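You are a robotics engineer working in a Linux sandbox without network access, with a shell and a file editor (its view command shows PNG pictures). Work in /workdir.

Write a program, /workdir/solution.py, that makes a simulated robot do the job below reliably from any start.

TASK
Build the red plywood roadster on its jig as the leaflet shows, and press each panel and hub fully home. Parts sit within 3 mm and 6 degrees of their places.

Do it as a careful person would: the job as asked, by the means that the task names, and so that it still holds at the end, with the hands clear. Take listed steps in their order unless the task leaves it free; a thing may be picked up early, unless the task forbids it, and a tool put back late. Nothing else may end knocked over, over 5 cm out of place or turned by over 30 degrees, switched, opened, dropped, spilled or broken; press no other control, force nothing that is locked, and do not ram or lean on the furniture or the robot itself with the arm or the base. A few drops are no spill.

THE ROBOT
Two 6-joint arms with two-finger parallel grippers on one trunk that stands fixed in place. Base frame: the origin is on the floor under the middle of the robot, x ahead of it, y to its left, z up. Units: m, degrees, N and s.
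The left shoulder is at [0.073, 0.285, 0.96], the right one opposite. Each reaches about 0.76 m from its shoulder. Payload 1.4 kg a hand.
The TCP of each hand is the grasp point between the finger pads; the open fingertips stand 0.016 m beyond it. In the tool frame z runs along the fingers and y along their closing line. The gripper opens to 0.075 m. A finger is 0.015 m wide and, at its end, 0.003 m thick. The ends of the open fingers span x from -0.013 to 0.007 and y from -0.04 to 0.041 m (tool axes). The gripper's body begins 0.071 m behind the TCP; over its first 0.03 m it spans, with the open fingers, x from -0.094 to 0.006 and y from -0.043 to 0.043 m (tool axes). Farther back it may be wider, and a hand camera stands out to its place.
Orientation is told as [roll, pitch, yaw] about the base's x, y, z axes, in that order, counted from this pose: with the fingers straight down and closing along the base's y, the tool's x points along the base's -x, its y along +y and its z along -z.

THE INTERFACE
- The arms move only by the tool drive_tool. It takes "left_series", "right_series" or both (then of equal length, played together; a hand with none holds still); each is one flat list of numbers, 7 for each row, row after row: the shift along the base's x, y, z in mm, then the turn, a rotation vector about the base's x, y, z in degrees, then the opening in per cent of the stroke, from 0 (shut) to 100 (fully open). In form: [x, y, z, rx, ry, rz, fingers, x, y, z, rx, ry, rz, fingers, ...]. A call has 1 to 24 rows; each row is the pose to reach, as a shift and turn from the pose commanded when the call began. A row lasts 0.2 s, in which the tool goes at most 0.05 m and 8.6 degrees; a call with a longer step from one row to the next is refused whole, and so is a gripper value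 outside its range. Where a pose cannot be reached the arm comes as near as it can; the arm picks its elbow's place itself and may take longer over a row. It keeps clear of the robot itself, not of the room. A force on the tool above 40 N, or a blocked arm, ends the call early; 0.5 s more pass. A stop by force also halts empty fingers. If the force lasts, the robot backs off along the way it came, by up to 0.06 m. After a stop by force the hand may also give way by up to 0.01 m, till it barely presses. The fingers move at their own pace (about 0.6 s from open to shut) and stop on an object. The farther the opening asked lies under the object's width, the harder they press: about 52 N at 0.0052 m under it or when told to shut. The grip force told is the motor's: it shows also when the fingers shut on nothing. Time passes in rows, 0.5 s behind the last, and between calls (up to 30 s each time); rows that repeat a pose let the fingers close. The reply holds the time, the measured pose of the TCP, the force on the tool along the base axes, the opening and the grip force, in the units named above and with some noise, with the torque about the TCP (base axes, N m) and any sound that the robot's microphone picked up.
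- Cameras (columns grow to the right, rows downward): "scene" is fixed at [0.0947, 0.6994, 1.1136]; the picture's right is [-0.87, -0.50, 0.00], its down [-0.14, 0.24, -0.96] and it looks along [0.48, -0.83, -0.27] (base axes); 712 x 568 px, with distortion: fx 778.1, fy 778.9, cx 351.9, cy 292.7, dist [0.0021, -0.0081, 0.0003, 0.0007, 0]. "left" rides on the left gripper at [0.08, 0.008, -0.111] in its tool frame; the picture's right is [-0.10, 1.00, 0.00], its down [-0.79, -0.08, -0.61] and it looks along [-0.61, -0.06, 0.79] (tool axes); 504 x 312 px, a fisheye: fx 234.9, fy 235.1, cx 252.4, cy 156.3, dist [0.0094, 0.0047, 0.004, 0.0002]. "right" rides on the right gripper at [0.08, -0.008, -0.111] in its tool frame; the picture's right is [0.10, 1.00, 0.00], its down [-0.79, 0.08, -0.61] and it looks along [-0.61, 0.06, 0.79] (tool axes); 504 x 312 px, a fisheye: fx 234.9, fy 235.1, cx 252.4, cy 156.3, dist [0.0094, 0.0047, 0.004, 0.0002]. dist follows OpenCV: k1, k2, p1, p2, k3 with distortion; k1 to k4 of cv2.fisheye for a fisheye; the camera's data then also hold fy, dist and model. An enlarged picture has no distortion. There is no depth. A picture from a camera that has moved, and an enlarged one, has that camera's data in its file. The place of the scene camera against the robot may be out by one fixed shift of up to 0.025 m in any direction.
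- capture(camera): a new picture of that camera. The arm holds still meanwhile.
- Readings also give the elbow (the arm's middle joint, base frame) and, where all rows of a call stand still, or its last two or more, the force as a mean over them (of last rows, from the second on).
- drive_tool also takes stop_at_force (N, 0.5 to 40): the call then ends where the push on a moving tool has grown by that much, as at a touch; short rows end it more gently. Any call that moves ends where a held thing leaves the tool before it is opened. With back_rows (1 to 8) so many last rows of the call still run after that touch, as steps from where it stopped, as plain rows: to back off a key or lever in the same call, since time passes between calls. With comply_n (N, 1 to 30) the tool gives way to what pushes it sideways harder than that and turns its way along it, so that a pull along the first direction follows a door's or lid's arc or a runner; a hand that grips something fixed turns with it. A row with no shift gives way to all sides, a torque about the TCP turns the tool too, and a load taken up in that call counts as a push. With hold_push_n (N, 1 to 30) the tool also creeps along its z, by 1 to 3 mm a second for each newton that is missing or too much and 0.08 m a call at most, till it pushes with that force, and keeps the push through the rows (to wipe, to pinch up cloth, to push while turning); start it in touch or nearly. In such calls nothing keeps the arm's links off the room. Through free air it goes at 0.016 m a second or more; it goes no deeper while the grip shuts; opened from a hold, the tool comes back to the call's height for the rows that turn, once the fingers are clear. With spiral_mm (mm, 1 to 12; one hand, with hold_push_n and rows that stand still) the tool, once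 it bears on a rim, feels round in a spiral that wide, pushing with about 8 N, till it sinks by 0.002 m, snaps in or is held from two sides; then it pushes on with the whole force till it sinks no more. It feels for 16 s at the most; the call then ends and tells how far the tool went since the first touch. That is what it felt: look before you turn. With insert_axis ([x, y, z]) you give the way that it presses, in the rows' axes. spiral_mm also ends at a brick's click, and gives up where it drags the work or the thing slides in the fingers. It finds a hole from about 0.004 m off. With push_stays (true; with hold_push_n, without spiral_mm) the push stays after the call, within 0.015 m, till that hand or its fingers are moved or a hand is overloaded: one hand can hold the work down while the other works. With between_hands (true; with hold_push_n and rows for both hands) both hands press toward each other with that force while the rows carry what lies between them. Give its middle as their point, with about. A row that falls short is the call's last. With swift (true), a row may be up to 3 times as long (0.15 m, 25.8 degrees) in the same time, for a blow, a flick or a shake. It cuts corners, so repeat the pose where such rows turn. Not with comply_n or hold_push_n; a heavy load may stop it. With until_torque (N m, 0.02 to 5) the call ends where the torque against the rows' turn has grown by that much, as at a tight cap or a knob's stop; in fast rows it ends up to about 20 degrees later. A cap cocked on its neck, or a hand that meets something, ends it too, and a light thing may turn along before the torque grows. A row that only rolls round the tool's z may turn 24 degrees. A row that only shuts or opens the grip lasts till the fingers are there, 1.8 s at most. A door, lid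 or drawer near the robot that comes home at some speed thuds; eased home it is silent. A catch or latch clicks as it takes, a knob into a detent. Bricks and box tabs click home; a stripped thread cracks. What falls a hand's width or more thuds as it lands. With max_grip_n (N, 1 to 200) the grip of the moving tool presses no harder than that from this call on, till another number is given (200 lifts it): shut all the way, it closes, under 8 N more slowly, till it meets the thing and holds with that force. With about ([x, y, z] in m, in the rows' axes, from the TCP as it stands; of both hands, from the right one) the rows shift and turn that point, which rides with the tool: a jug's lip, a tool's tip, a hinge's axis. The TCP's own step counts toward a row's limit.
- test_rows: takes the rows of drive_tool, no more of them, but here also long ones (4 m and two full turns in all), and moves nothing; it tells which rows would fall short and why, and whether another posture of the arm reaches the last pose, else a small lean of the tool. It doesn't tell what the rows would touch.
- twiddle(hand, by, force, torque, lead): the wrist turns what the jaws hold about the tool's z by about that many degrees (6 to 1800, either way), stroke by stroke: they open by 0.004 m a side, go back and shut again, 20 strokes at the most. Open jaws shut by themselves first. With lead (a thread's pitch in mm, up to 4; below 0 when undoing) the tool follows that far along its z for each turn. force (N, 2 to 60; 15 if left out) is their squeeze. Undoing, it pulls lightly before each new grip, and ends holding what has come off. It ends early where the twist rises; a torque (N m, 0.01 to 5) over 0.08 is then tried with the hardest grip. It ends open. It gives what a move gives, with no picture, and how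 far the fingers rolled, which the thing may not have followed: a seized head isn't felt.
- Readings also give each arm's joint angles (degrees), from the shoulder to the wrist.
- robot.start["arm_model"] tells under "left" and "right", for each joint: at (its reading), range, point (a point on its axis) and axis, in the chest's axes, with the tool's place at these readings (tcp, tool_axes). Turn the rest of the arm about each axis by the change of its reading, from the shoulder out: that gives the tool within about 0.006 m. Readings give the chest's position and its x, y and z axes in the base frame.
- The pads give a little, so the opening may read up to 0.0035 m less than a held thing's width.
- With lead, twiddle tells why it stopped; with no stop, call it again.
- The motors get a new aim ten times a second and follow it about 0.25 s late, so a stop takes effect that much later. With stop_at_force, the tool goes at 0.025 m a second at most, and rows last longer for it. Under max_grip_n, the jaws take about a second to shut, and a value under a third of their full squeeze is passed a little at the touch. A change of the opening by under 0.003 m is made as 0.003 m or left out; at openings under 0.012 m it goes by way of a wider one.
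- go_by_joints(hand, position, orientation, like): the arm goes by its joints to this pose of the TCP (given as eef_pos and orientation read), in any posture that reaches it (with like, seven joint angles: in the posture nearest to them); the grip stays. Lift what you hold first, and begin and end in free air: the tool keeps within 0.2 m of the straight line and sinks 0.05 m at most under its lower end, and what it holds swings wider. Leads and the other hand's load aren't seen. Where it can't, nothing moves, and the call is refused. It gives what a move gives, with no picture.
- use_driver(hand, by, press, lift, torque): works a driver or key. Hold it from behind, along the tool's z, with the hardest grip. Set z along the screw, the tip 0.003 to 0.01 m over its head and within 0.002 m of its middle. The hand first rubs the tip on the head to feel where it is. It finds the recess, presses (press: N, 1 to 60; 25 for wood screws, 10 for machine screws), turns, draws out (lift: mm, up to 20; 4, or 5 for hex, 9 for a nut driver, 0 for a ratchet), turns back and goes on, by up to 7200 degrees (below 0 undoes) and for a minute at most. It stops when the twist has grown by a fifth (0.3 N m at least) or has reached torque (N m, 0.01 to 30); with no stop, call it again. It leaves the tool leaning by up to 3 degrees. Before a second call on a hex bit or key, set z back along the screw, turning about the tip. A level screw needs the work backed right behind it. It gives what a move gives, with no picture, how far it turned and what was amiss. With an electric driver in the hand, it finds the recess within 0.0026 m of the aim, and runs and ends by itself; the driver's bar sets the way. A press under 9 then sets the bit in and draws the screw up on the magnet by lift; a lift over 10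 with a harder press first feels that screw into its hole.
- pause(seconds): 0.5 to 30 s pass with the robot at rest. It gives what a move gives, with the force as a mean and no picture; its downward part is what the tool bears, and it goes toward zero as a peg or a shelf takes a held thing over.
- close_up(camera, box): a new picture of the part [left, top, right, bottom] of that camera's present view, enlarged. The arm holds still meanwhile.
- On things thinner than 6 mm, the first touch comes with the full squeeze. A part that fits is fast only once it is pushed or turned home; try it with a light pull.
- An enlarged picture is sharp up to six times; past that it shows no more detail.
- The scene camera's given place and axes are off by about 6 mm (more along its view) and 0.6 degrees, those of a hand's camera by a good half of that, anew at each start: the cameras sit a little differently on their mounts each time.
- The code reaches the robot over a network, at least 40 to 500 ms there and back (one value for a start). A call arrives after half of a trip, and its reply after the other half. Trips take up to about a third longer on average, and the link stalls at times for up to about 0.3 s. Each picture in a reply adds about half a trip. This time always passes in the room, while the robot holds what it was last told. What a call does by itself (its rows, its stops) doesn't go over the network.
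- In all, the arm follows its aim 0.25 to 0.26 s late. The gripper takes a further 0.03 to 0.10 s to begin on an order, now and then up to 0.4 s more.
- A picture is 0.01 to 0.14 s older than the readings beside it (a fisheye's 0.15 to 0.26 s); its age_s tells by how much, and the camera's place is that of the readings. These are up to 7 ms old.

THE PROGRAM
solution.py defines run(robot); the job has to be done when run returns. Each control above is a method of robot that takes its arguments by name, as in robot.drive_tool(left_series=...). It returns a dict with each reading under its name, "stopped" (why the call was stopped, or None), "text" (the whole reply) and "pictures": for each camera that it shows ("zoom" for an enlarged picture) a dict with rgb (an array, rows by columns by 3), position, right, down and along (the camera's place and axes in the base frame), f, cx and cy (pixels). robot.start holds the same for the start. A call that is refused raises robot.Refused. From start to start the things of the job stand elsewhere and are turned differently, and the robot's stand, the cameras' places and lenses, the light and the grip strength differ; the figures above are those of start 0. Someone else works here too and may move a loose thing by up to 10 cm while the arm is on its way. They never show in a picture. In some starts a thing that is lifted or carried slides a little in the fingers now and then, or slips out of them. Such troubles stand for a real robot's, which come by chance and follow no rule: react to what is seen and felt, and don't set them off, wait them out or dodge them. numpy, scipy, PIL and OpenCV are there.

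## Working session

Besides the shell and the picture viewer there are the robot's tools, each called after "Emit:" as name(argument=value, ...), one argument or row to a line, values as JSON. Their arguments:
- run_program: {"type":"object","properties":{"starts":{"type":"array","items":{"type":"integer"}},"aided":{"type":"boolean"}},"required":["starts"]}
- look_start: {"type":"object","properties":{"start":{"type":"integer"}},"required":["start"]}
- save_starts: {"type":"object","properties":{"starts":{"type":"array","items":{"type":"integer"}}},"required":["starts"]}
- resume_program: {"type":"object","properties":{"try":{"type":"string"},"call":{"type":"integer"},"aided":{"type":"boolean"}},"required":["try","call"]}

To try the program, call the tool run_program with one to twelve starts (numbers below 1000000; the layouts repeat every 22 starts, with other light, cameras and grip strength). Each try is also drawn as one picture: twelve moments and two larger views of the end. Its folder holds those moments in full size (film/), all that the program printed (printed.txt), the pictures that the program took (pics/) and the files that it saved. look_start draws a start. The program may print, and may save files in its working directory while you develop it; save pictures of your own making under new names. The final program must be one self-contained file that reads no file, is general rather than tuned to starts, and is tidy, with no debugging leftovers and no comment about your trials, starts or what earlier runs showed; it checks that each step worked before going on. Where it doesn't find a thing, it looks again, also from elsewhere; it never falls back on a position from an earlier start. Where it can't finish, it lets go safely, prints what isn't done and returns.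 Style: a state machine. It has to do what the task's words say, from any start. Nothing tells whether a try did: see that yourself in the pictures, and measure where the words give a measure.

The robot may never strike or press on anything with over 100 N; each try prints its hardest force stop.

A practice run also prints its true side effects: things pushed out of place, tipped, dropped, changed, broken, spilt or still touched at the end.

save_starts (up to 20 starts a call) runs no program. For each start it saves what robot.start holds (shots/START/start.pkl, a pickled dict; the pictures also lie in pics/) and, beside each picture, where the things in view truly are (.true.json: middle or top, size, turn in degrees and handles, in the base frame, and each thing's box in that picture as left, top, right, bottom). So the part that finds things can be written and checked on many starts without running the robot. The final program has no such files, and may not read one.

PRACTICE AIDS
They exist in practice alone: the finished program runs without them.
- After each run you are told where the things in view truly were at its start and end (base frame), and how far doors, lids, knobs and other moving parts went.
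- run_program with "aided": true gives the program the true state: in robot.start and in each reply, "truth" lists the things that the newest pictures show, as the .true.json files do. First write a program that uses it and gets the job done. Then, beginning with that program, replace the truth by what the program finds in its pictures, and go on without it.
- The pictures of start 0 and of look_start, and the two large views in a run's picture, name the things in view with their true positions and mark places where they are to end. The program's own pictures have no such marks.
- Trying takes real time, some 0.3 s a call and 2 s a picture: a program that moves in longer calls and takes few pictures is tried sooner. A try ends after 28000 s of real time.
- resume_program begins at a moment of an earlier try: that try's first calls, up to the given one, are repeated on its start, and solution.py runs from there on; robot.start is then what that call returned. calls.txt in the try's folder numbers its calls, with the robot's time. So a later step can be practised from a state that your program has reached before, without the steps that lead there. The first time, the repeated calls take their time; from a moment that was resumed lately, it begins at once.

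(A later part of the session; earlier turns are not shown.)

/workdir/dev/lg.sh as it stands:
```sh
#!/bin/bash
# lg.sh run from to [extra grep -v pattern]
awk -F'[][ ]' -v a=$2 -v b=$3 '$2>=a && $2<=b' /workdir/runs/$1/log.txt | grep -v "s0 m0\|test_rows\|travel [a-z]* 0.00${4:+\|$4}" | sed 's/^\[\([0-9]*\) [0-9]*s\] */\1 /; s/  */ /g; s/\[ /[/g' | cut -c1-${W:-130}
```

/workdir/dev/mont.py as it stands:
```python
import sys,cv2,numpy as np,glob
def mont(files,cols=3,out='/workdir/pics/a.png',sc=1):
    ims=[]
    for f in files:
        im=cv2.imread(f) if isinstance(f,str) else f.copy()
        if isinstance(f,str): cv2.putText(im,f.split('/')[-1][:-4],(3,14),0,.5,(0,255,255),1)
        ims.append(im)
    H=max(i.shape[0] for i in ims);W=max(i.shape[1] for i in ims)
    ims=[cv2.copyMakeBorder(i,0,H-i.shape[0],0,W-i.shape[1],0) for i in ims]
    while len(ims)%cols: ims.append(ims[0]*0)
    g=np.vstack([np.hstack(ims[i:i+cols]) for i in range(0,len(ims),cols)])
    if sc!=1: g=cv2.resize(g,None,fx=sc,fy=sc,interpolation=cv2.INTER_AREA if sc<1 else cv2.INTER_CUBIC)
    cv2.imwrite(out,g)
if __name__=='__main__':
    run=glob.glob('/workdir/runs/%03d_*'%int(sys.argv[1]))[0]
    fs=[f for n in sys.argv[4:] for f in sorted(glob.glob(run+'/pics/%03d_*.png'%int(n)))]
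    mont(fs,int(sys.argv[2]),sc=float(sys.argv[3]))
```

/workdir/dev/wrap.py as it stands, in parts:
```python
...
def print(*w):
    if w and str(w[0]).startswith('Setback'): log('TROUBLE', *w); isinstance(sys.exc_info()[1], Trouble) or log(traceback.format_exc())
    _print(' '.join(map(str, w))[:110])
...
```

```bash
cd /workdir/dev; cat mv.py; python3 mv.py 042_start101 3 0.75 1137 1152 1155 1172 1191 1210; ls ../runs/042_start101 | head -20; tail -30 ../runs/042_start101/printed.txt
```

```text
# mv.py run cols scale n n n ... : montage of overlays
import sys,glob,os
from mont import mont
r=glob.glob('/workdir/runs/%s'%sys.argv[1])[0]
mont([f for f in [r+'/v%04d.jpg'%int(n) for n in sys.argv[4:]] if os.path.exists(f)],int(sys.argv[2]),'/tmp/m.png',float(sys.argv[3]))
calls.txt
ck0000.pkl
ck0042.pkl
ck0063.pkl
ck0065.pkl
ck0091.pkl
ck0093.pkl
ck0110.pkl
ck0122.pkl
ck0128.pkl
ck0131.pkl
ck0150.pkl
ck0153.pkl
ck0157.pkl
ck0163.pkl
ck0166.pkl
ck0183.pkl
ck0185.pkl
ck0210.pkl
ck0212.pkl
Setback in insert: the rear right hub does not go in
Setback in insert: the rear right hub does not go in
Setback in insert: the rear right hub does not go in
Setback in insert: the rear right hub does not go in
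Setback in insert: the rear right hub does not go in
Setback in insert: the rear right hub does not go in
Setback in insert: the rear right hub does not go in
Setback in insert: the rear right hub does not go in
Not done: rear right hub, front left hub, front right hub
calls 1805 real 3637 sim 2811.5
```

View /tmp/m.png

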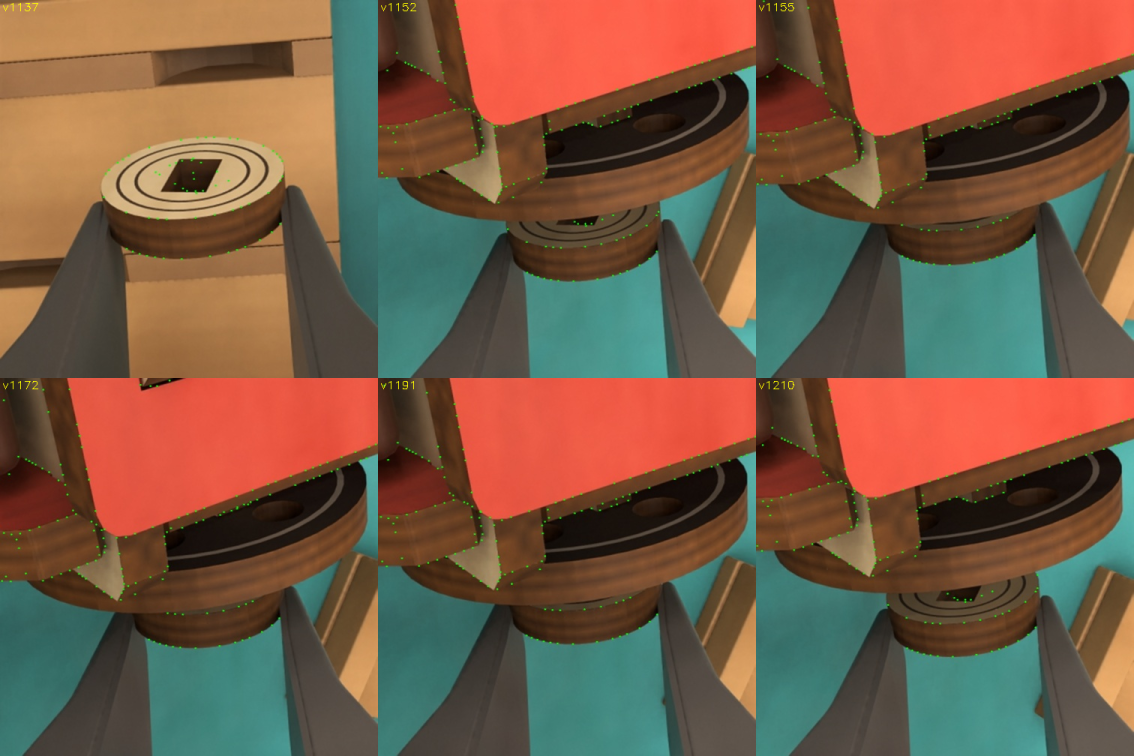

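```bash
cd /workdir; cat dev/wrap.py; cat build.sh; ls dev | tr '\n' ' '; W=170 dev/lg.sh 042_start109 1237 1370 "see " | head -90
```

```text
# ================================================================ development wrapper
import pickle, sys, types, os, time, traceback, json
np.set_printoptions(precision=2, suppress=True, linewidth=200)
_m = types.ModuleType('solmod'); sys.modules['solmod'] = _m
for _k, _v in list(globals().items()):
    if isinstance(_v, type) and _v.__module__ == Body.__module__ and _v.__module__ != 'builtins' or _k in ('Body','Shape'):
        setattr(_m, _k, _v)
_CLS = {k: v for k, v in globals().items() if isinstance(v, type) and getattr(v, '__module__', 0) == Body.__module__ and not k.startswith('_')}
class _Proxy:
    def __init__(s, r, n): s.r, s.n, s.start, s.Refused, s.t = r, n, r.start, r.Refused, 0
    def __getattr__(s, name):
        def f(**k):
            r = getattr(s.r, name)(**k); s.n += 1; s.t = r.get('time', s.t); s.last = r
            extra = [l for l in r['text'].splitlines() if not l.startswith(('time', 'left_', 'right_', 'chest', 'taken')) and 'f, cx and cy' not in l and 'joints allow' not in l and not l.startswith('stops so')]
            if (extra or r['stopped']) and extra != ['every row is in reach']: log('!!', name, r['stopped'], extra)
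            return r
        return f
class _P(pickle.Pickler):
    def persistent_id(s, o):
        if isinstance(o, _Proxy): return ('robot',)
        if isinstance(o, type) and _CLS.get(o.__name__) is o: return ('cls', o.__name__)
        if isinstance(o, np.ndarray) and o.ndim == 3 and o.size > 100000 and not OPT.get('dump'): return ('none',)
        if isinstance(o, Shape):
            for k, v in SHAPES.items():
                if v is o: return ('shape', k)
class _U(pickle.Unpickler):
    def persistent_load(s, p):
        return None if p[0] == 'none' else _R if p[0] == 'robot' else SHAPES[p[1]] if p[0] == 'shape' else _CLS[p[1]]
_LOG = open('log.txt', 'w'); _T0 = time.time(); _DATA = []
def log(*w):
    _LOG.write('[%d %.0fs] ' % (_R.n, time.time() - _T0) + ' '.join(('%.2f' % x) if isinstance(x, float) else str(x) for x in w) + '\n'); _LOG.flush()
def _overlay(view, scene, bodies, im, col):
    o = view.camera.pose[:3, 3]; sc = im.shape[1] / view.size[0]
    pts = np.vstack([apply(b.pose, b.shape.points[::2]) for b in bodies]); px = view.project(pts); k = view.shows(px, 0)
    pts, px = pts[k], px[k]; k = cast(scene, o, unit(pts - o))[0] > norm(pts - o) - .4
    for u, v in px[k]: cv2.circle(im, (int(((u + .5) * sc - .5) * 16), int(((v + .5) * sc - .5) * 16)), 10, col, -1, cv2.LINE_AA, 4)
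_vinit = View.__init__
def _vi(s, picture, camera):
    _vinit(s, picture, camera); s.n = _R.n
View.__init__ = _vi
_rec = Cell.recognise
def _recognise(s, views, anchor, bodies=None, *a, **k):
    before = inverse(views[0].camera.pose) @ anchor.pose; t = time.time()
    if OPT.get('dump'): _P(open('m%04d_%s.pkl' % (_R.n, anchor.name[:5].replace(' ', '')), 'wb')).dump((s.world, views, anchor, bodies))
    fit = _rec(s, views, anchor, bodies, *a, **k)
    d = np.zeros(6); sd = d
    if fit.doubt is not None:
        ab = shift(fit.pivot); d = difference(fit.camera.pose @ fit.seen @ inverse(before) @ inverse(fit.camera.pose) @ ab, ab); sd = np.sqrt(np.diag(fit.doubt))
    log('  see', anchor.name, 'F' if views[0].bend is not None else 'S' if views[0].camera.carrier is None else 'Z', 'q%.2f s%.0f m%.0f' % (fit.quality, fit.support, fit.surprise), '' if fit.good else 'BAD', d.round(1))
    arm = ([a for a in s.rig.arms if a.camera is views[0].camera] + [None])[0]
    if fit.good and arm: _DATA.append((_R.n, arm.name, anchor.name, arm.joints.copy(), arm.linkage.reading.copy(), inverse(arm.linkage.reading) @ arm.tool.pose, fit.seen, arm.camera.local.copy()))
    for v in views:
        if not hasattr(v, 'im'): v.im = cv2.resize(np.clip(v.rgb[:, :, ::-1], 0, 255).astype('u1'), None, fx=1.6 if v.bend is not None else 1, fy=1.6 if v.bend is not None else 1, interpolation=cv2.INTER_CUBIC)
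        _overlay(v, s.world.scene, bodies or [anchor], v.im, (255, 0, 255) if not fit.good else (0, 255, 255) if anchor.carrier is None else (0, 255, 0))
        cv2.imwrite('v%04d.jpg' % v.n, v.im)
    return fit
Cell.recognise = _recognise
_servo = Arm.servo
def _sv(s, goal, tol, body=None, *a, **k):
    n = _R.n; e0 = difference(goal, (body or s.tool).pose); r = _servo(s, goal, tol, body, *a, **k)
    log('  servo', s.name[0], e0.round(1), '->', difference(goal, (body or s.tool).pose).round(1), 'n', _R.n - n); return r
Arm.servo = _sv
_send = Arm.send
def _sd(s, aims, **k):
    q0 = s.joints; _send(s, aims, **k); _DATA.append((_R.n, s.name, 'send', q0, np.array(aims), s.joints, s.force))
Arm.send = _sd
def note(*w): log(*w)
_print = print
def print(*w):
    if w and str(w[0]).startswith('Setback'): log('TROUBLE', *w); isinstance(sys.exc_info()[1], Trouble) or log(traceback.format_exc())
    _print(' '.join(map(str, w))[:110])
def save(s): _P(open('ck%04d.pkl' % _R.n, 'wb')).dump((_R.n, s)); log('STATE', s.state, s.place.name if getattr(s, 'place', None) else '', 't=%.0f' % _R.t)
_run = run
def run(robot):
    global _R
    _R = _Proxy(robot, 0); job = None
    try:
        if OPT.get('ck'):
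            n, job = _U(open(OPT['ck'], 'rb')).load(); _R.n = n
            for a in job.rig.arms: a.lens.camera = a.camera; vars(a).setdefault('handicap', 0)
            vars(job).setdefault('shoved', []); vars(job).setdefault('strays', [])
            for k, (p, q) in enumerate(zip(job.places, leaflet())): vars(p).update(vars(q)); p.behind = job.places[k - 4] if k > 12 else None
            vars(job).setdefault('stumble', None)
            for a in job.rig.arms:
                if len(a.limbs) == 2: a.limbs.insert(0, job.world.add(Body('upper arm', SHAPES['upper arm'], links(a.side, a.joints)[1])))
            for k, v in OPT.get('set', {}).items(): setattr(job, k, v)
        else: job = Job(_R)
        step = Job.step
        def st(s):
            save(s)
            if OPT.get('until') and eval(OPT['until']): raise SystemExit
            step(s)
        Job.step = st
        if 'experiment' in globals(): experiment(job)
        else: job.run()
    except SystemExit: pass
    except Exception: log(traceback.format_exc()); print(traceback.format_exc().splitlines()[-1][:200])
    if job: _P(open('ck%04d_end.pkl' % _R.n, 'wb')).dump((_R.n, job))
    pickle.dump(_DATA, open('data.pkl', 'wb')); log('END'); print('calls', _R.n, 'real %.0f' % (time.time() - _T0), 'sim', _R.t)
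#!/bin/bash
# build.sh final | build.sh "dict(ck=..., until=...)" [experiment.py]
cd /workdir
python3 - "$@" <<'PY'
import sys,glob
src='\n\n'.join(open(f).read().strip('\n')+'\n' for f in sorted(glob.glob('src/*.py')))
if sys.argv[1]!='final':
    src+='\nOPT = '+sys.argv[1]+'\n'+(open(sys.argv[2]).read() if len(sys.argv)>2 else '')+open('dev/wrap.py').read()
compile(src,'solution.py','exec');open('solution.py','w').write(src)
PY
P.json _e.py a1.py a2.py a3.py a4.py a5.py a6.py a7.py a8.py a9.py ba.py base0.py base1.py d1.py d2.py d3.py d4.py d5.py d6.py d7.py d8.py d9.py drops.py e1.py e10.py e101.py e102.py e103.py e104.py e105.py e106.py e11.py e12.py e13.py e14.py e15.py e16.py e17.py e2.py e3.py e4.py e5.py e6.py e7.py e8.py e9.py ed.py exp_drop.py exp_inj.py f1.py f2.py f3.py f4.py f5.py f6.py fake.py g1.py h1.py h2.py h3.py h4.py h5.py h6.py h7.py h8.py ident.py k0.py k1.py kin.py layouts.pkl lg.sh lib.py mont.py mounts.pkl mv.py old_stray.txt p1.py p2.py p3.py plot.py pm.py q1.py q2.py q3.py r1.py r2.py r3.py r4.py r5.py s1.py s2.py s3.py sim.py sum.sh t1.py t10.py t2.py t3.py t4.py t5.py t6.py t7.py t8.py t9.py tools.py wrap.py 1237 spun [0. -0. 0. 35. -0. 0.] [-0.28 -0.01 -0.09 0.19 0.87 -0.72]
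1237 STATE choose front left hub t=1654
1237 == front left hub 12.70 ['right', 'right']
1237 STATE pick front left hub t=1654
1246 servo r [-0.9 0.5 -1.5 -0.5 0.2 0. ] -> [-0.9 0.5 -1.5 -0.5 0.2 0. ] n 0
1250 servo r [0.3 0.4 -2.6 0.1 -0.1 0.6] -> [0.7 -0. -0.5 0.1 -0.4 0. ] n 1
1251 == width 24.10 26 [-0.53 -0.2 0.71 0.07 0.38 -0.06]
1253 STATE carry front left hub t=1682
1255 held off plan by [-0.72 0.67 0.58 0.43 -3.93 -0.52]
1255 ['right', 'right'] 7.19
1255 STATE offer front left hub t=1682
1265 wheel there 0.86 137.25
1273 servo r [2.1 -2.7 -2.1 0.2 0.7 -0.8] -> [2. 2.6 3.1 0.2 -0.3 -0.3] n 5
1280 servo r [1.8 3. 3.3 0.7 -0.6 -0.3] -> [0.6 0.7 1.4 0.2 -0.1 -0.1] n 5
1284 servo r [0.6 0.3 1.3 -0.1 -0.1 -0.3] -> [-0.3 0.4 0.1 -0.1 -0. -0.3] n 2
1284 STATE insert front left hub t=1715
1287 gate 8.50 [1.6 8.1 -0.1 0.3 -0.1 -0.9] [1.5 4.37 -0.45]
1288 swept -1.00 0.50 [-1.2 8.7 -0. -0.1 0. -0.6] [0.45 -0.05 -0.77]
1291 gate 8.50 [1.3 8.1 -0. -0.1 0.1 -0.7] [0.83 5.06 -0.11]
1294 chamfer 1.00 [0.8 10. 1.7 0.3 -0.1 -0.4] [-0.2 -2.7 -0.9]
1296 gate 8.50 [1.3 8.1 1.5 0.1 -0.1 -0.5] [-0.2 -2.7 -0.9]
1304 servo r [-0.3 1.4 -1.9 -0.3 0.1 0.1] -> [-0.7 -2.5 -2.9 -0.5 0.2 -0.2] n 5
1308 servo r [-0.9 -2.9 -2.4 -0.5 0.3 -0.2] -> [-0.2 0.4 -0.3 0. 0.1 -0.2] n 2
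1310 servo r [0.2 -0.2 0.3 0.4 0.2 -0.3] -> [0.2 -0.2 0.3 0.4 0.2 -0.3] n 0
1313 gate 8.50 [0.5 8.1 0.1 -0.3 -0.1 -0.5] [0.05 0.79 -0.69]
1314 swept -1.00 0.50 [-1.5 8.3 0.2 -0.4 0.1 -0.6] [1.49 2.15 -0.71]
1317 gate 8.50 [0.4 8. 0.2 -0.4 -0. -0.8] [1.15 6.22 -0.21]
1320 chamfer -1.00 [1.1 9.6 0.6 0.1 -0.3 -0.5] [-0.3 1.3 -0.1]
1322 gate 8.50 [0.7 8.1 0. -0.1 -0.1 -0.3] [-0.3 1.3 -0.1]
1330 servo r [-2.2 1.5 -2.1 -0.4 0.3 0.3] -> [0.7 2. 3.5 0.3 -0.2 -0.1] n 5
1337 servo r [0.7 1.8 3.9 0.8 -0.4 -0. ] -> [1. 1.1 2.3 0.2 -0.3 0. ] n 5
1344 servo r [1.3 0.9 2.4 -0.1 -0.4 -0.2] -> [-0.1 -0.2 -0.1 -0.1 -0.1 -0.2] n 5
1347 gate 8.50 [-0.6 8.2 0.7 0. 0.3 -0.5] [0.86 2.69 -0.44]
1348 swept 1.00 0.50 [1.9 7.7 -0.3 0.7 0.5 -0.9] [-2.5 1.32 0.12]
1351 gate 8.50 [1.2 7.9 -0.1 0.4 0.5 -1.4] [3.73 6.79 -1.05]
1354 chamfer -1.00 [2.4 9.2 3.4 0.8 0.4 -1.5] [0.6 0.7 -0.5]
1356 gate 8.50 [1.9 8.8 3.4 0.9 0.6 -1.3] [0.6 0.7 -0.5]
1360 servo r [-4.3 0.3 -3.3 -0.4 0.5 0.1] -> [-0.2 -0.2 -0.4 -0.2 -0. -0.2] n 1
1365 servo r [0.5 -1.3 -0.5 -0.2 0. -0.3] -> [-0.7 0.2 0. -0.4 -0.2 0.1] n 3
1367 servo r [-0.2 0.2 0. -0.4 -0.1 -0. ] -> [-0.2 0.2 0. -0.4 -0.1 -0. ] n 0
1368 TROUBLE Setback in insert: the front left hub does not go in
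1368 STATE recover front left hub t=1806
```

```bash
cd /workdir; cat src/30_models.py; sed -n 1,400p src/70_planner.py
```

```text
# ------------------------------------------------------------------------------------------- the kit and the workplace
# The car's frame has x from nose to tail and its origin in the middle of the floor's top face. A part's own frame is
# parallel to it when the part is in place.

TABLE_HEIGHT, FLOOR_HEIGHT, POCKET_HEIGHT, STAND_HEIGHT = 740.0, 26.0, 7.0, 14.0
ACROSS, ALONG = frame(Y, Z), frame(X, Z)
AXLES, TRACK, AXLE_HEIGHT, STUB_END = (-70, 70), 33, 8, 59.5
RADIATOR_X, FRONT_WALL_X, WINDSCREEN_X, REAR_WALL_X, TAILBOARD_X = STATIONS = (-103, -36, -14, 46, 103)


def slot(u, edge, bottom, edge_beyond=None):
    """The corners of a chamfered slot that opens at an edge, counter-clockwise round the panel."""
    sign = np.sign(edge - bottom)
    beyond = edge if edge_beyond is None else edge_beyond
    return [(u + sign * 4.8, edge), (u + sign * 3.2, edge - sign * 1.6), (u + sign * 3.2, bottom),
            (u - sign * 3.2, bottom), (u - sign * 3.2, beyond - sign * 1.6), (u - sign * 4.8, beyond)]


def lengthwise(half):
    """An outline that is symmetric about u, from (half width, u) pairs."""
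    return [(u, v) for v, u in mirrored(half)]


def mortise(u, half_width):
    return rectangle(u - 3.27, u + 3.27, -half_width - 0.27, half_width + 0.27)


def chassis_shape():
    floor = arc(109, 31, 5, 0, 90, 4) + arc(-109, 31, 5, 90, 180, 4)
    axle = mirrored([(44, 0), (44, 3), (57.9, 3), (STUB_END, 4.6), (STUB_END, 11.4), (57.9, 13), (44, 13), (44, 20)]
                    + slot(TRACK, 20, 11))
    bumper = lengthwise([(38, -114), (42.5, -113), (42.5, -118.4), (14, -125.2)])
    return Shape(Slab(floor + [(-u, -v) for u, v in floor], [mortise(x, 8) for x in STATIONS], pose=shift(0, 0, -3)),
                 *[Slab(axle, pose=shift(x, 0, 0) @ ACROSS) for x in AXLES],
                 Slab(bumper, face=BLACK, pose=shift(0, 0, -3)),
                 block(10.3, 31.6, -26.6, 26.6, 0, 12, LEATHER), block(31.6, 37.8, -26.6, 26.6, 0, 27.2, LEATHER))


def jig_shape():
    stops = [(-132.8, -125, -14, 14), (116, 124, -14, 14), (-21.8, 21.8, 36.8, 42), (-21.8, 21.8, -42, -36.8)]
    return Shape(block(-108, 108, -30, 30, 0, FLOOR_HEIGHT - 6, BEECH), block(-134, 146, -20, 20, 0, 5, BEECH),
                 *[block(*stop, 0, FLOOR_HEIGHT - 2, BEECH) for stop in stops])


def side_shape():
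    door = [(15.2 + 17.2 * u, 36 - 8.3 * v) for u, v in arc(0, 0, 1, 0, 180, 9)]
    outline = ([(-113, 0)] + slot(AXLES[0], 0, 11) + slot(AXLES[1], 0, 11)
               + [(119, 0), (125.5, 10), (126.8, 19), (123.5, 28.4), (119.8, 32.2), (112.2, 36)]
               + slot(TAILBOARD_X, 36, 22) + slot(REAR_WALL_X, 36, 22) + door + [(-4, 40)] + slot(WINDSCREEN_X, 40, 22)
               + [(-21.6, 40), (-24.6, 36)] + slot(FRONT_WALL_X, 36, 22) + slot(RADIATOR_X, 36, 22) + [(-113, 36)])
    return Shape(Slab(outline, prints=[(circle(14, 17, 7.5), WHITE)], face=RED, pose=ALONG))


FEET = [(6.4, -5), (8, -3.4), (8, 0)] + slot(TRACK, 0, 22, 8) + [(43, 8), (43, 34)]


def cross_shape(tab, holes=(), prints=(), face=PALE):
    outline = mirrored(FEET + [(40, 37), (30, 38), (27, 44), (tab, 44), (tab, 50.4), (tab - 1.6, 52)])
    return Shape(Slab(outline, holes, prints, face=face, pose=ACROSS))


def lamps(radius, colour):
    return [(circle(u, 30, radius, 16), colour) for u in (-TRACK, TRACK)]


def windscreen_shape():
    outline = mirrored(FEET + [(39, 39), (33.2, 74.5), (31, 79), (26.7, 82), (0, 84)])
    return Shape(Slab(outline, [mirrored([(28, 52), (25, 74), (0, 76)])], pose=ACROSS))


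def wheel_shape():
    ring = [(circle(0, 0, 24.65, 48), WHITE), (circle(0, 0, 23.5, 48), BLACK)]
    return Shape(Slab(circle(0, 0, 28, 48), [circle(0, 0, 6.2)], ring, face=BLACK, pose=ALONG))


SHAPES = {
    "chassis": chassis_shape(),
    "side": side_shape(),
    "wall": cross_shape(15, holes=[circle(0, 22, 8)]),
    "radiator": cross_shape(10, face=BLACK, prints=lamps(5.3, YELLOW) + [
        (rectangle(u - 0.85, u + 0.85, 6, 38), METAL) for u in range(-18, 19, 6)]),
    "tailboard": cross_shape(6, face=RED, prints=lamps(4, ORANGE) + [(rectangle(-16, 16, 14, 26), WHITE)]),
    "windscreen": windscreen_shape(),
    "engine cover": Shape(Slab(lengthwise([(22.3, -44.5), (24.3, -42.5), (28, -10.5), (28, 42.5), (26, 44.5)]),
                               [mortise(-33.5, 10), mortise(33.5, 15)], [(rectangle(-27.5, 27.5, -5, 5), WHITE)],
                               face=RED)),
    "rear deck": Shape(Slab(lengthwise([(26, -40), (28, -38), (28, 16), (18, 38), (0, 40)]),
                            [mortise(-30, 15), mortise(27, 6)],
                            [(circle(-2, 0, 17, 32), BLACK), (circle(-2, 0, 9), RED)], face=RED)),
    "wheel": wheel_shape(),
    "hub": Shape(Slab(circle(0, 0, 13, 32), [rectangle(-3.2, 3.2, -5.2, 5.2)], pose=ALONG)),
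    "side rack": Shape(block(-35, 35, -130, 130, 0, 18, BEECH)),
    "panel rack": Shape(block(-52, 52, -105, 105, 0, 17.7, BEECH)),
    "wheel rack": Shape(block(-56, 56, -110, 110, 0, 15.7, BEECH)),
    "cover stand": Shape(block(-32, 32, -19, 19, 0, STAND_HEIGHT, BEECH)),
    "deck stand": Shape(block(-32, 32, -19, 19, 0, STAND_HEIGHT, BEECH)),
    "jig": jig_shape(),
    "table": Shape(block(150, 1100, -800, 800, TABLE_HEIGHT - 30, TABLE_HEIGHT, TABLE)),
}


def pocket(kind, x, y, z, yaw=0):
    return kind, shift(x, y, POCKET_HEIGHT + z) @ turn(yaw * Z)


POCKETS = {
    "jig": [("chassis", shift(0, 0, FLOOR_HEIGHT))],
    "cover stand": [("engine cover", shift(0, 0, STAND_HEIGHT + 3))],
    "deck stand": [("rear deck", shift(0, 0, STAND_HEIGHT + 3))],
    "side rack": [pocket("side", x, 7, 0, -90) for x in (-21, 21)],
    "panel rack": [pocket("radiator", -38, 50, 5), pocket("tailboard", -38, -50, 5), pocket("wall", 0, 50, 5),
                   pocket("wall", 0, -50, 5), pocket("windscreen", 39, 0, 5)],
    "wheel rack": [pocket("wheel", x, y, 28, 90) for x in (0, 42) for y in (-45, 45)]
                  + [pocket("hub", -42, y, 13, 90) for y in (-90, -30, 30, 90)],
}
LYING, STANDING = ((0.5, 0.5, 0.05), (0.1, 0.1, 0.5)), (0.4, 0.8)
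CAR_PLAY = ((0.6, 0.6, 0.05), (0.1, 0.1, 1.2))


def finger_shape(sign):
    levels = [(-4, 5.5, 0, 1.7, 16), (-7, 7, 0, 1.75, 14.5), (-28, 8.1, 0, 6.4, -13.9), (-37, 8.3, 0.8, 10.5, -24),
              (-57, 8.6, 1.7, 15.4, -36), (-94, 9, 3, 22.7, -54), (-94, 9, 3, 22.7, -62)]
    back = [(-11, -9, 1.9, 2.3, 10), (-48, -37, 3.5, 9, -24), (-90, -80, 4, 16, -45)]
    pieces = []
    for rectangles, sharp in ((levels, True), (back, False)):
        rectangles = [(x0, x1, sign * y0, sign * y1, z) for x0, x1, y0, y1, z in rectangles]
        pieces += [Taper(first, second, HAND, sharp) for first, second in zip(rectangles, rectangles[1:])]
    return Shape(*pieces)


SHAPES.update({
    "finger": finger_shape(1),
    "thumb": finger_shape(-1),
    "palm": Shape(block(-94, 9, -44, 44, -101, -61, HAND), block(-74, -14, -30, 30, -200, -101, HAND)),
    "upper arm": Shape(block(-34, 34, -37, 37, -35, 295, HAND)),
    "forearm": Shape(block(-40, 275, -42, 42, 15, 100, HAND)),
    "wrist": Shape(block(-35, 110, -45, 45, -40, 75, HAND)),
    "mount": Shape(block(-14, 80, -8, 8, -126, -114, HAND),
                   Slab(rectangle(-11.5, 11.5, -11.5, 11.5), thickness=23, face=HAND, rim=HAND, sharp=False,
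                        pose=shift(87, 0, -120) @ turn(-37.6 * Y))),
})
# ----------------------------------------------------------------------------------------------------------- planner

FINGERTIP, SPIN_COST = 16.0, 2.0
SIGHT = np.array([(x, y, FINGERTIP) for x in (-12, 3, 18) for y in (-14, 0, 14)], float)
TIP_CORNERS = np.array([(5.5, 0, FINGERTIP), (7, 0, FINGERTIP - 1.5), (-4, 0, FINGERTIP), (-7, 0, FINGERTIP - 1.5)])


class Place:
    """Where a part belongs on the car. It goes in along way, and at each gate, so many mm from home, has to find a
    slot by moving along an axis. It may be let go at loose mm. The last push leans toward the middle of the jig.
    Behind it may be the place of a part that it is to hold on."""

    def __init__(self, name, kind, position, way, gates, loose, flips=(), spins=1, behind=None):
        self.name, self.kind, self.way, self.gates, self.entry, self.loose = name, kind, way, gates, gates[0][0], loose
        self.level, self.behind = way @ Z == 0, behind
        self.push = unit(way - 0.15 * Z if self.level else way - 0.12 * np.sign(position[1]) * Y)
        self.poses = [shift(*position) @ turn(180 * flip) @ turn(360 * k / spins * Y)
                      for flip in (0 * Z, *flips) for k in range(spins)]


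def leaflet():
    """The places in the order of the leaflet's steps; within a step, the tail's come first."""
    corners = [(f"{end} {hand}", x, side) for end, x in zip(("rear", "front"), AXLES[::-1])
               for hand, side in SIDES.items()]
    wheels = [Place(f"{name} wheel", "wheel", (x, side * 47.2, AXLE_HEIGHT), -side * Y, [(15.3, X)], 2, [Z], 36)
              for name, x, side in corners]
    hubs = [Place(f"{name} hub", "hub", (x, side * 54, AXLE_HEIGHT), -side * Y, [(8.5, X)], 0, [Z], 2, wheel)
            for (name, x, side), wheel in zip(corners, wheels)]
    crossing = [(36, Y), (14, X), (5, X)]
    return [*(Place(f"{hand} side", "side", (0, side * TRACK, 0), -Z, [(20, Y), (11, X), (6, Y)], 2)
              for hand, side in SIDES.items()),
            Place("rear wall", "wall", (REAR_WALL_X, 0, 0), -Z, crossing, 2, [Z]),
            Place("front wall", "wall", (FRONT_WALL_X, 0, 0), -Z, crossing, 2, [Z]),
            Place("tailboard", "tailboard", (TAILBOARD_X, 0, 0), -Z, crossing, 2),
            Place("radiator", "radiator", (RADIATOR_X, 0, 0), -Z, crossing, 2),
            Place("rear deck", "rear deck", (76, 0, 47), -Z, [(8, X)], 1),
            Place("engine cover", "engine cover", (-69.5, 0, 47), -Z, [(8, X)], 1),
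            Place("windscreen", "windscreen", (WINDSCREEN_X, 0, 0), -Z, [(40, Y), (18, X), (5, X)], 2),
            *wheels, *hubs]


class Grasp:
    """A pose of the tool in a part's frame, with the part's width there and the opening to come at it with.
    Where the part turns as the fingers shut, the tool comes at it in another pose. Not all are fit to put it in."""

    def __init__(self, pose, width, play, cost, approach=None, fit=True):
        self.fit = fit
        self.pose, self.width, self.opening, self.cost = pose, width, min(width + 2 * play, STROKE), cost
        self.approach = pose if approach is None else approach


def grasps(spot, axis, width, depth, play, cost=0.0, about=-Z, angles=range(-70, 71, 5)):
    """The grasps that close along an axis on a spot, with the fingertips by a depth beyond it."""
    for angle, sign in itertools.product(angles, (1, -1)):
        along = apply(turn(angle * axis), about)
        pose = frame(np.cross(sign * axis, along), sign * axis, spot) @ shift(-1, 0, depth - FINGERTIP)
        yield Grasp(pose, width, play, cost)


def rim_grasps(radius, depth, slants, fit=True):
    for angle, slant in itertools.product(range(0, 360, 30), slants):
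        out = apply(turn(angle * Y), Z)
        for grasp in grasps(radius * out, Y, 6, depth, 6, about=-out, angles=[slant]):
            yield Grasp(grasp.pose, 6, 6, abs(slant) / 60, fit=fit)


def panel_grasps(tab):
    return [*grasps((0, 0, 48.5), Y, 2 * tab, 3, 6), *grasps((0, 0, 43), X, 6, 5, 6, 1.0, angles=range(-60, 61, 15))]


def side_grasps():
    found = [grasp for x, z in ((-85, 26), (-54, 26), (-25, 26), (0, 24), (61, 26), (88, 26))
             for grasp in grasps((x, 0, z), Y, 6, 6, 6, abs(x) / 40, angles=range(-60, 61, 10))]
    for first, second in itertools.pairwise(STATIONS):
        middle = (first + second) / 2
        found += grasps((middle, 0, 30), X, second - first - 6.4, 5, 1.6, 1.5 + abs(middle) / 40)
    return found


def cover_grasps(middle, end):
    square = [grasp for about in (-Z, Z) for grasp in grasps((middle, 0, 0), Y, 56, 4, 6, 1.5, about)]
    askew = [Grasp(grasp.pose, 56, 10, 3.5 + abs(skew) / 8, turn(skew * Z) @ grasp.pose)
             for grasp in square[:len(square) // 2] for skew in (-32, -24, -16, -8, 8, 16, 24, 32)]
    return [*square, *askew, *grasps((end, 0, 0), Z, 6, 5, 6, 2.0, -np.sign(end) * X, range(-60, 61, 20))]


def tip_grasps(spot, axis, width, play, toward, most=70):
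    """The grasps that close along an axis, with the foremost corners of the fingertips as far toward as a spot."""
    for lean, sign in itertools.product(range(-most, most + 1, 10), (1, -1)):
        pose = frame(np.cross(sign * axis, apply(turn(lean * axis), toward)), sign * axis, spot)
        yield Grasp(pose @ shift(-TIP_CORNERS[np.argmax(apply(pose, TIP_CORNERS) @ toward)]), width, play, 0)


def pocket_grasps(hub):
    """The grasps across the level diameter of a hub in its rack, as it stands or after it has been spun there."""
    up = hub.pose[2, :3]
    upright = turn(heading(up[[2, 0]]) * Y)
    for way, tilt in itertools.product((Y, -Y), (5, 10, 15, 20)):
        pose = turn(tilt * np.cross(way, Z)) @ frame(way, np.cross(way, Z))
        corners = apply(pose, TIP_CORNERS)
        pose = upright @ shift((1.3 - (corners @ way).max()) * way - (3.3 + corners[:, 2].min()) * Z) @ pose
        yield Grasp(pose, 26, 4, (tilt / 20) ** 2)
        for spin in (*range(-50, -5, 5), *range(10, 55, 5)):
            yield Grasp(turn(spin * Y) @ pose, 26, 4, (tilt / 20) ** 2 + SPIN_COST, pose)


def flat_grasps(normal, spans, skews=(0,)):
    """The grasps on the edges of a part that lies on either face. Each span is a spot, an axis and a width."""
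    for (spot, axis, width), sign, skew in itertools.product(spans, (1, -1), skews):
        swing = twist(np.r_[0, 0, 0, skew * normal], np.array(spot))
        for grasp in tip_grasps(spot + 1.6 * sign * normal, axis, width, 0, sign * normal):
            yield Grasp(grasp.pose, width, 5 + abs(skew) / 3, abs(skew) / 5, swing @ grasp.pose, False)


def edge_grasps(slab):
    """Grasps across the thickness all round a part, to pass it on by."""
    hull = wound(cv2.convexHull(slab.rings[0].astype(np.float32))[:, 0], 1)
    for start, run in zip(hull, np.roll(hull, -1, axis=0) - hull):
        inward, count = unit(run[::-1] * (-1, 1)), int(norm(run) / 25 + 0.55)
        for spot in start + 6 * inward + (np.arange(count)[:, None] + 0.5) / max(count, 1) * run:
            if slab.colour_at(spot + np.array(circle(0, 0, 3.5, 6))).all():
                spot, about = apply(slab.pose, (*spot, 0)), slab.pose[:3, :2] @ inward
                for grasp in grasps(spot, slab.pose[:3, 2], 6, 4, 6, about=about, angles=(-30, 0, 30)):
                    yield Grasp(grasp.pose, 6, 6, 0.5 + norm(spot - (0, 0, 20)) / 50, fit=False)


def shoves(holder, way, near):
    """The poses of the shut fingers beside a rack or stand, from which to push it along a way, best near a point."""
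    outline, way = np.array(rectangle(-1, 1, -1, 1)) * holder.shape.extent[:2], way @ holder.pose[:3, :3]
    for start, run in zip(outline, np.roll(outline, -1, axis=0) - outline):
        inward = unit(np.r_[-run[1], run[0], 0])
        spots = np.linspace(start, start + run, int(norm(run) / 10))[1:-1] if inward @ way > 0.6 else ()
        for spot, lean in itertools.product(spots, (0, 12, 24)):
            spot, over = np.r_[spot, 6] - (9 + lean / 5) * inward, turn(lean * np.cross(Z, way))
            for grasp in tip_grasps(spot, apply(over, way), 0, 0, apply(over, -Z), 50):
                yield Grasp(grasp.pose, 0, 0, norm(apply(holder.pose, spot) - near) / 25 + lean / 20)


def diameters(width):
    return [((0, 0, 0), apply(turn(angle * Y), X), width) for angle in range(0, 180, 15)]


def hub_grasps():
    """The grasps across a hub's diameters. Those that show the camera only its rim cost more."""
    for (_, axis, width), way in itertools.product(diameters(26), (Y, -Y)):
        for grasp in tip_grasps(1.3 * way, axis, width, 4, way, 80):
            grasp.cost = max(0, 2 - 6 * abs(unit(apply(grasp.pose, (80, 0, -111)))[1]))
            yield grasp


def roomy(kind, choices):
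    """Those of some grasps in which neither hand meets the part with its camera, its body or its open fingers."""
    hands, part = [Hand(Body("ghost", None), side) for side in SIDES.values()], [Body(kind, SHAPES[kind])]
    return [grasp for grasp in choices if clearance(hands[0].at(grasp.approach, grasp.opening)[:2], part, 1) > -0.5
            and all(clearance(hand.at(grasp.pose, grasp.opening)[2:], part, 12) >= 12 for hand in hands)]


GRASPS = {
    "side": roomy("side", side_grasps()),
    "wall": panel_grasps(15),
    "radiator": panel_grasps(10),
    "tailboard": panel_grasps(6),
    "windscreen": [*grasps((0, 0, 70), Y, 69, 4.5, 6), *grasps((0, 0, 80), X, 6, 4, 6, 0.5, angles=range(-60, 61, 15))],
    "engine cover": roomy("engine cover", cover_grasps(-6, -38)),
    "rear deck": roomy("rear deck", [*cover_grasps(-1, 33), *grasps((12, 0, 0), Y, 56, 3.5, 6)]),
    "wheel": list(rim_grasps(21, 5, range(-55, 56, 5))),
    "hub": list(hub_grasps()),
}
PRESSING = {"engine cover": list(grasps((-22, 0, 0), Y, 54.5, 3.5, 6))}
PASSING = {kind: roomy(kind, edge_grasps(SHAPES[kind].slabs[0])) for kind in GRASPS}
PASSING.update(wheel=GRASPS["wheel"][::9], hub=list(rim_grasps(9.5, 3.5, range(-40, 41, 10), False)))
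SKEWS = (-30, -15, 0, 15, 30)
STRAY_GRASPS = {
    "side": list(flat_grasps(Y, [((x, 0, 18), Z, 36) for x in (-88, -52, 58, 85)] + [((15, 0, 14), Z, 28)], SKEWS)),
    **{kind: list(flat_grasps(X, [((0, 0, 23.5), Z, 57), ((0, 0, 48.5), Y, 2 * tab)], SKEWS))
       for kind, tab in (("wall", 15), ("radiator", 10), ("tailboard", 6))},
    "windscreen": list(flat_grasps(X, [((0, 0, 23.5), Z, 57), ((0, 0, 80), Z, 8), ((0, 0, 68), Y, 69)], SKEWS)),
    **{kind: list(flat_grasps(Z, [((0, 0, 0), Y, 56)], SKEWS)) for kind in ("engine cover", "rear deck")},
    "wheel": list(flat_grasps(Y, diameters(56))),
}


def square_to(axes, offset):
    """What is left of an offset across some axes."""
    return offset - axes * (axes @ offset)[..., None]


def posture_cost(joints, tools):
    """How awkward postures are: few degrees or mm from a limit, with the wrist folded or the fingers far from upright."""
    margin = np.fmin(slack(joints), 0.02 * (joints[..., 2] - STRAIGHT) ** 2)
    tilt = np.degrees(np.arccos(np.clip(-tools[..., 2, 2], -1, 1)))
    cost = 22 / np.maximum(margin - 2, 0.5) + ((joints[..., 4] - 90) / 45) ** 2 + (tilt / 50) ** 2
    return np.where(margin > 2.5, cost, np.inf)


class Hold:
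    """An arm's grasp on a part at a pose."""

    def __init__(self, arm, grasp, pose, cost):
        self.arm, self.grasp, self.pose, self.cost = arm, grasp, pose, cost


class Site:
    """Where a part is to be held: at any of some poses, with room for the hand at some offsets from there.
    The fingers come open to take it, or else hold it and are to let go with some play. They may have to push there.
    It has a cost if the camera's view is barred at the first two offsets, or if a level part would go on in jerks."""

    def __init__(self, poses, offsets, obstacles, play=None, push=None, level=False):
        self.poses, self.offsets, self.obstacles, self.play = np.array(poses), offsets, obstacles, play
        self.push, self.level, self.crowdings = push, level, {}

    def tool(self, grasp):
        return grasp.approach if self.play is None else grasp.pose

    def stations(self, tools):
        """The tool at each offset. Open fingers come square to their closing line."""
        for offset in self.offsets:
            station = tools.copy()
            station[..., :3, 3] += square_to(tools[..., :3, 1], offset) if self.play is None else offset
            yield station

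    def costs(self, arm, choices):
        tools = self.poses @ np.array([self.tool(grasp) for grasp in choices])[:, None]
        costs = np.max([posture_cost(arm.joints_for(station), tools) for station in self.stations(tools)], 0)
        costs += arm.handicap
        return costs if self.push is None else costs + norm(np.cross(tools[..., :3, 2], self.push)) ** 2

    def crowding(self, arm, grasp, tool):
        """The cost of having little room for the fingers and the hand, and things in front of the camera."""
        fingers, hand, hidden = 6.0, 18.0, []
        for station in self.stations(tool):
            bodies = arm.ghost.at(station, grasp.opening if self.play is None else grasp.width + 2 * self.play)
            fingers, hand = clearance(bodies[:2], self.obstacles, fingers), clearance(bodies[2:], self.obstacles, hand)
            if min(fingers, hand / 3) < 0.3:
                return np.inf
            eye = apply(station, arm.mount[:3, 3])
            rays = apply(station, SIGHT) - eye
            hidden.append(np.mean(cast(self.obstacles, eye, unit(rays))[0] < 0.7 * norm(rays)))
        cost = 4 / (fingers + 0.7) + 18 / (hand + 2) + 40 / (hand + 1) ** 2 - 1
        if not self.level:
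            return cost + 3.5 * max(hidden[:2])
        rates = jacobian(arm.side, arm.joints_for(tool), apply(tool, PINCH))
        return cost + 30 * max(hidden[:2]) + 30 * jerkiness(rates, unit(self.offsets[1]))

    def known_crowding(self, arm, grasp, pose):
        tool = pose @ self.tool(grasp)
        key = arm.name, np.round(tool + 0.0123, 1).tobytes()
        if key not in self.crowdings:
            self.crowdings[key] = self.crowding(arm, grasp, tool)
        return self.crowdings[key]

    def holds(self, arm, choices, count, source=None):
        """The best holds here; given a source with one pose, only with grasps that also serve there."""
        costs = self.costs(arm, choices) + [[grasp.cost] for grasp in choices]
        costs = costs + source.costs(arm, choices) if source else costs
        found, tried, taken = [], len(self.crowdings), set()
        for index in np.argsort(costs, axis=None)[:np.isfinite(costs).sum()]:
            row, column = divmod(index, len(self.poses))
            enough = len(found) >= count and costs[row, column] > found[count - 1].cost - 0.6
            if enough or len(self.crowdings) > tried + 300:
                break
            grasp, pose = choices[row], self.poses[column]
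            if row in taken:
                continue
            cost = costs[row, column] + (source.known_crowding(arm, grasp, source.poses[0]) if source else 0)
            cost += self.known_crowding(arm, grasp, pose) if np.isfinite(cost) else 0
            if np.isfinite(cost):
                taken.add(row)
                found = sorted(found + [Hold(arm, grasp, pose, cost)], key=lambda hold: hold.cost)
        return found[:count]


def meeting_poses():
    turns = Rotation.random(3000, random_state=0).as_matrix()
    spots = np.array(list(itertools.product((390, 440, 490), (-60, 0, 60), (910, 950))), float)
    poses = np.tile(np.eye(4), (len(turns), 1, 1))
    poses[:, :3, :3], poses[:, :3, 3] = turns, spots[np.arange(len(poses)) % len(spots)]
    return poses


MEETING_POSES, HANDOVER_COST, BACK_OFF = meeting_poses(), 3.0, 50.0


def parting(part, pair):
    """The least gap to the other arm and the part, as either arm comes to a meeting from its rest or goes back."""
    gap = 20.0
    for hold, other in (pair, pair[::-1]):
        still = other.arm.phantom(other.arm.joints_for(part.pose @ other.grasp.pose), other.grasp.opening, [])
        start = hold.arm.joints_for(part.pose @ hold.grasp.pose @ shift(0, 0, -BACK_OFF))
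        for share in np.linspace(0, 0.8, 8) ** 2:
            moving = hold.arm.phantom(start + share * (REST - start), hold.grasp.opening, [])
            gap = clearance(moving, still + [part], gap)
    return max(gap, 0)


def meeting(part, given, taken, obstacles):
    """The best hold in the air for one arm to take a part from the other, if the two grasps leave each other room."""
    pair, gap, best = (given, taken), 20.0, None
    for backs in ((0, 0), (0, 20), (20, 0), (0, BACK_OFF), (BACK_OFF, 0)):
        gap = clearance(*[hold.arm.ghost.at(hold.grasp.pose @ shift(0, 0, -back), hold.grasp.opening)
                          for hold, back in zip(pair, backs)], gap)
    if gap < 4:
        return None
    poses = MEETING_POSES @ shift(-(given.grasp.pose[:3, 3] + taken.grasp.pose[:3, 3]) / 2)
    costs = sum(Site(poses, [0 * Z], []).costs(hold.arm, [hold.grasp])[0] - hold.arm.handicap for hold in pair)
    costs += HANDOVER_COST + 40 / gap + 0.3 * RANDOM.random(len(poses))
    for index in np.argsort(costs)[:min(12, np.isfinite(costs).sum())]:
        if best and best.cost < costs[index] + 1:
            break
        bones, bodies, free = [], [Body(part.name, part.shape, poses[index])], True
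        for hold in pair:
            tool = poses[index] @ hold.grasp.pose
            free &= slack(hold.arm.joints_for(tool @ shift(0, 0, -BACK_OFF))) > 5
            joints = links(hold.arm.side, hold.arm.joints_for(tool))[2:5, :3, 3]
            bones.append(np.vstack([np.linspace(a, b, 8) for a, b in itertools.pairwise(joints)]))
            bodies += hold.arm.ghost.at(tool, hold.grasp.opening)
        if free and norm(bones[0][:, None] - bones[1]).min() > 130 and clearance(bodies, obstacles, 30) >= 30:
            cost = costs[index] + 100 / (parting(bodies[0], pair) + 5) - 4
            best = best if best and best.cost < cost else Hold(taken.arm, taken.grasp, poses[index], cost)
    return best


def route_cost(route):
    return sum(hold.cost for hold in route) if route and all(route) else np.inf


def handovers(part, routes, holds, obstacles, limit=40):
    """Routes that go on from some others to holds of the other arm, over a meeting in the air."""

    def promise(option):
        route, hold = option
        first, second = (apply(end.grasp.pose, (-30, 0, -60)) for end in (route[-1], hold))
        return route_cost(route) + hold.cost + (min(norm(first - second) - 170, 30) / 30) ** 2

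    longer = []
    for arm in holds:
        options = itertools.product([route for route in routes if route[-1].arm is not arm], holds[arm])
        longer += [[*route, meeting(part, route[-1], hold, obstacles), hold]
                   for route, hold in sorted(options, key=promise)[:limit]]
    return sorted(filter(all, longer), key=route_cost)


def best_route(rig, part, source, target, held=None):
    """The holds by which a part gets from its source, or from a present hold, to its target."""
    choices, passing, routes = GRASPS[part.name], PASSING[part.name], []
    racked = part.name == "hub" and part.carrier.name == "wheel rack"
    direct = [held.grasp] if held else list(pocket_grasps(part)) if racked else choices
    for arm in [held.arm] * held.grasp.fit if held else rig.arms:
        for end in target.holds(arm, direct, 1, source):
            routes.append([held or Hold(arm, end.grasp, part.pose, 0), end])
    if min(map(route_cost, routes), default=np.inf) > 12:
        flat = roomy(part.name, STRAY_GRASPS.get(part.name, [])) if part.carrier.name == "table" else []
        takings = choices * (not racked) + passing + flat
        ends = {arm: target.holds(arm, choices, 60) for arm in rig.arms}
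        begun = [[held]] if held else [[hold] for arm in rig.arms for hold in source.holds(arm, takings, 8)]
        for count in (1, 2, 3):
            routes += handovers(part, begun, ends, target.obstacles)[:1]
            if count == 3 or min(map(route_cost, routes), default=np.inf) < 10 + 10 * count:
                break
            middles = {arm: [Hold(arm, grasp, None, grasp.cost) for grasp in passing] for arm in rig.arms}
            begun = handovers(part, begun, middles, target.obstacles, 60)
    best = min(routes, key=route_cost, default=None)
    return best and best[:1] + [hold for hold in best[1:] if hold.pose is not None]
```

```bash
cd /workdir/dev; python3 mv.py 042_start109 3 0.7 1255 1283 1287 1286 1313 1312; python3 - <<'E'
import cv2
a=cv2.imread('/tmp/m.png');print(a.shape)
E
```

```text
(799, 1495, 3)
```

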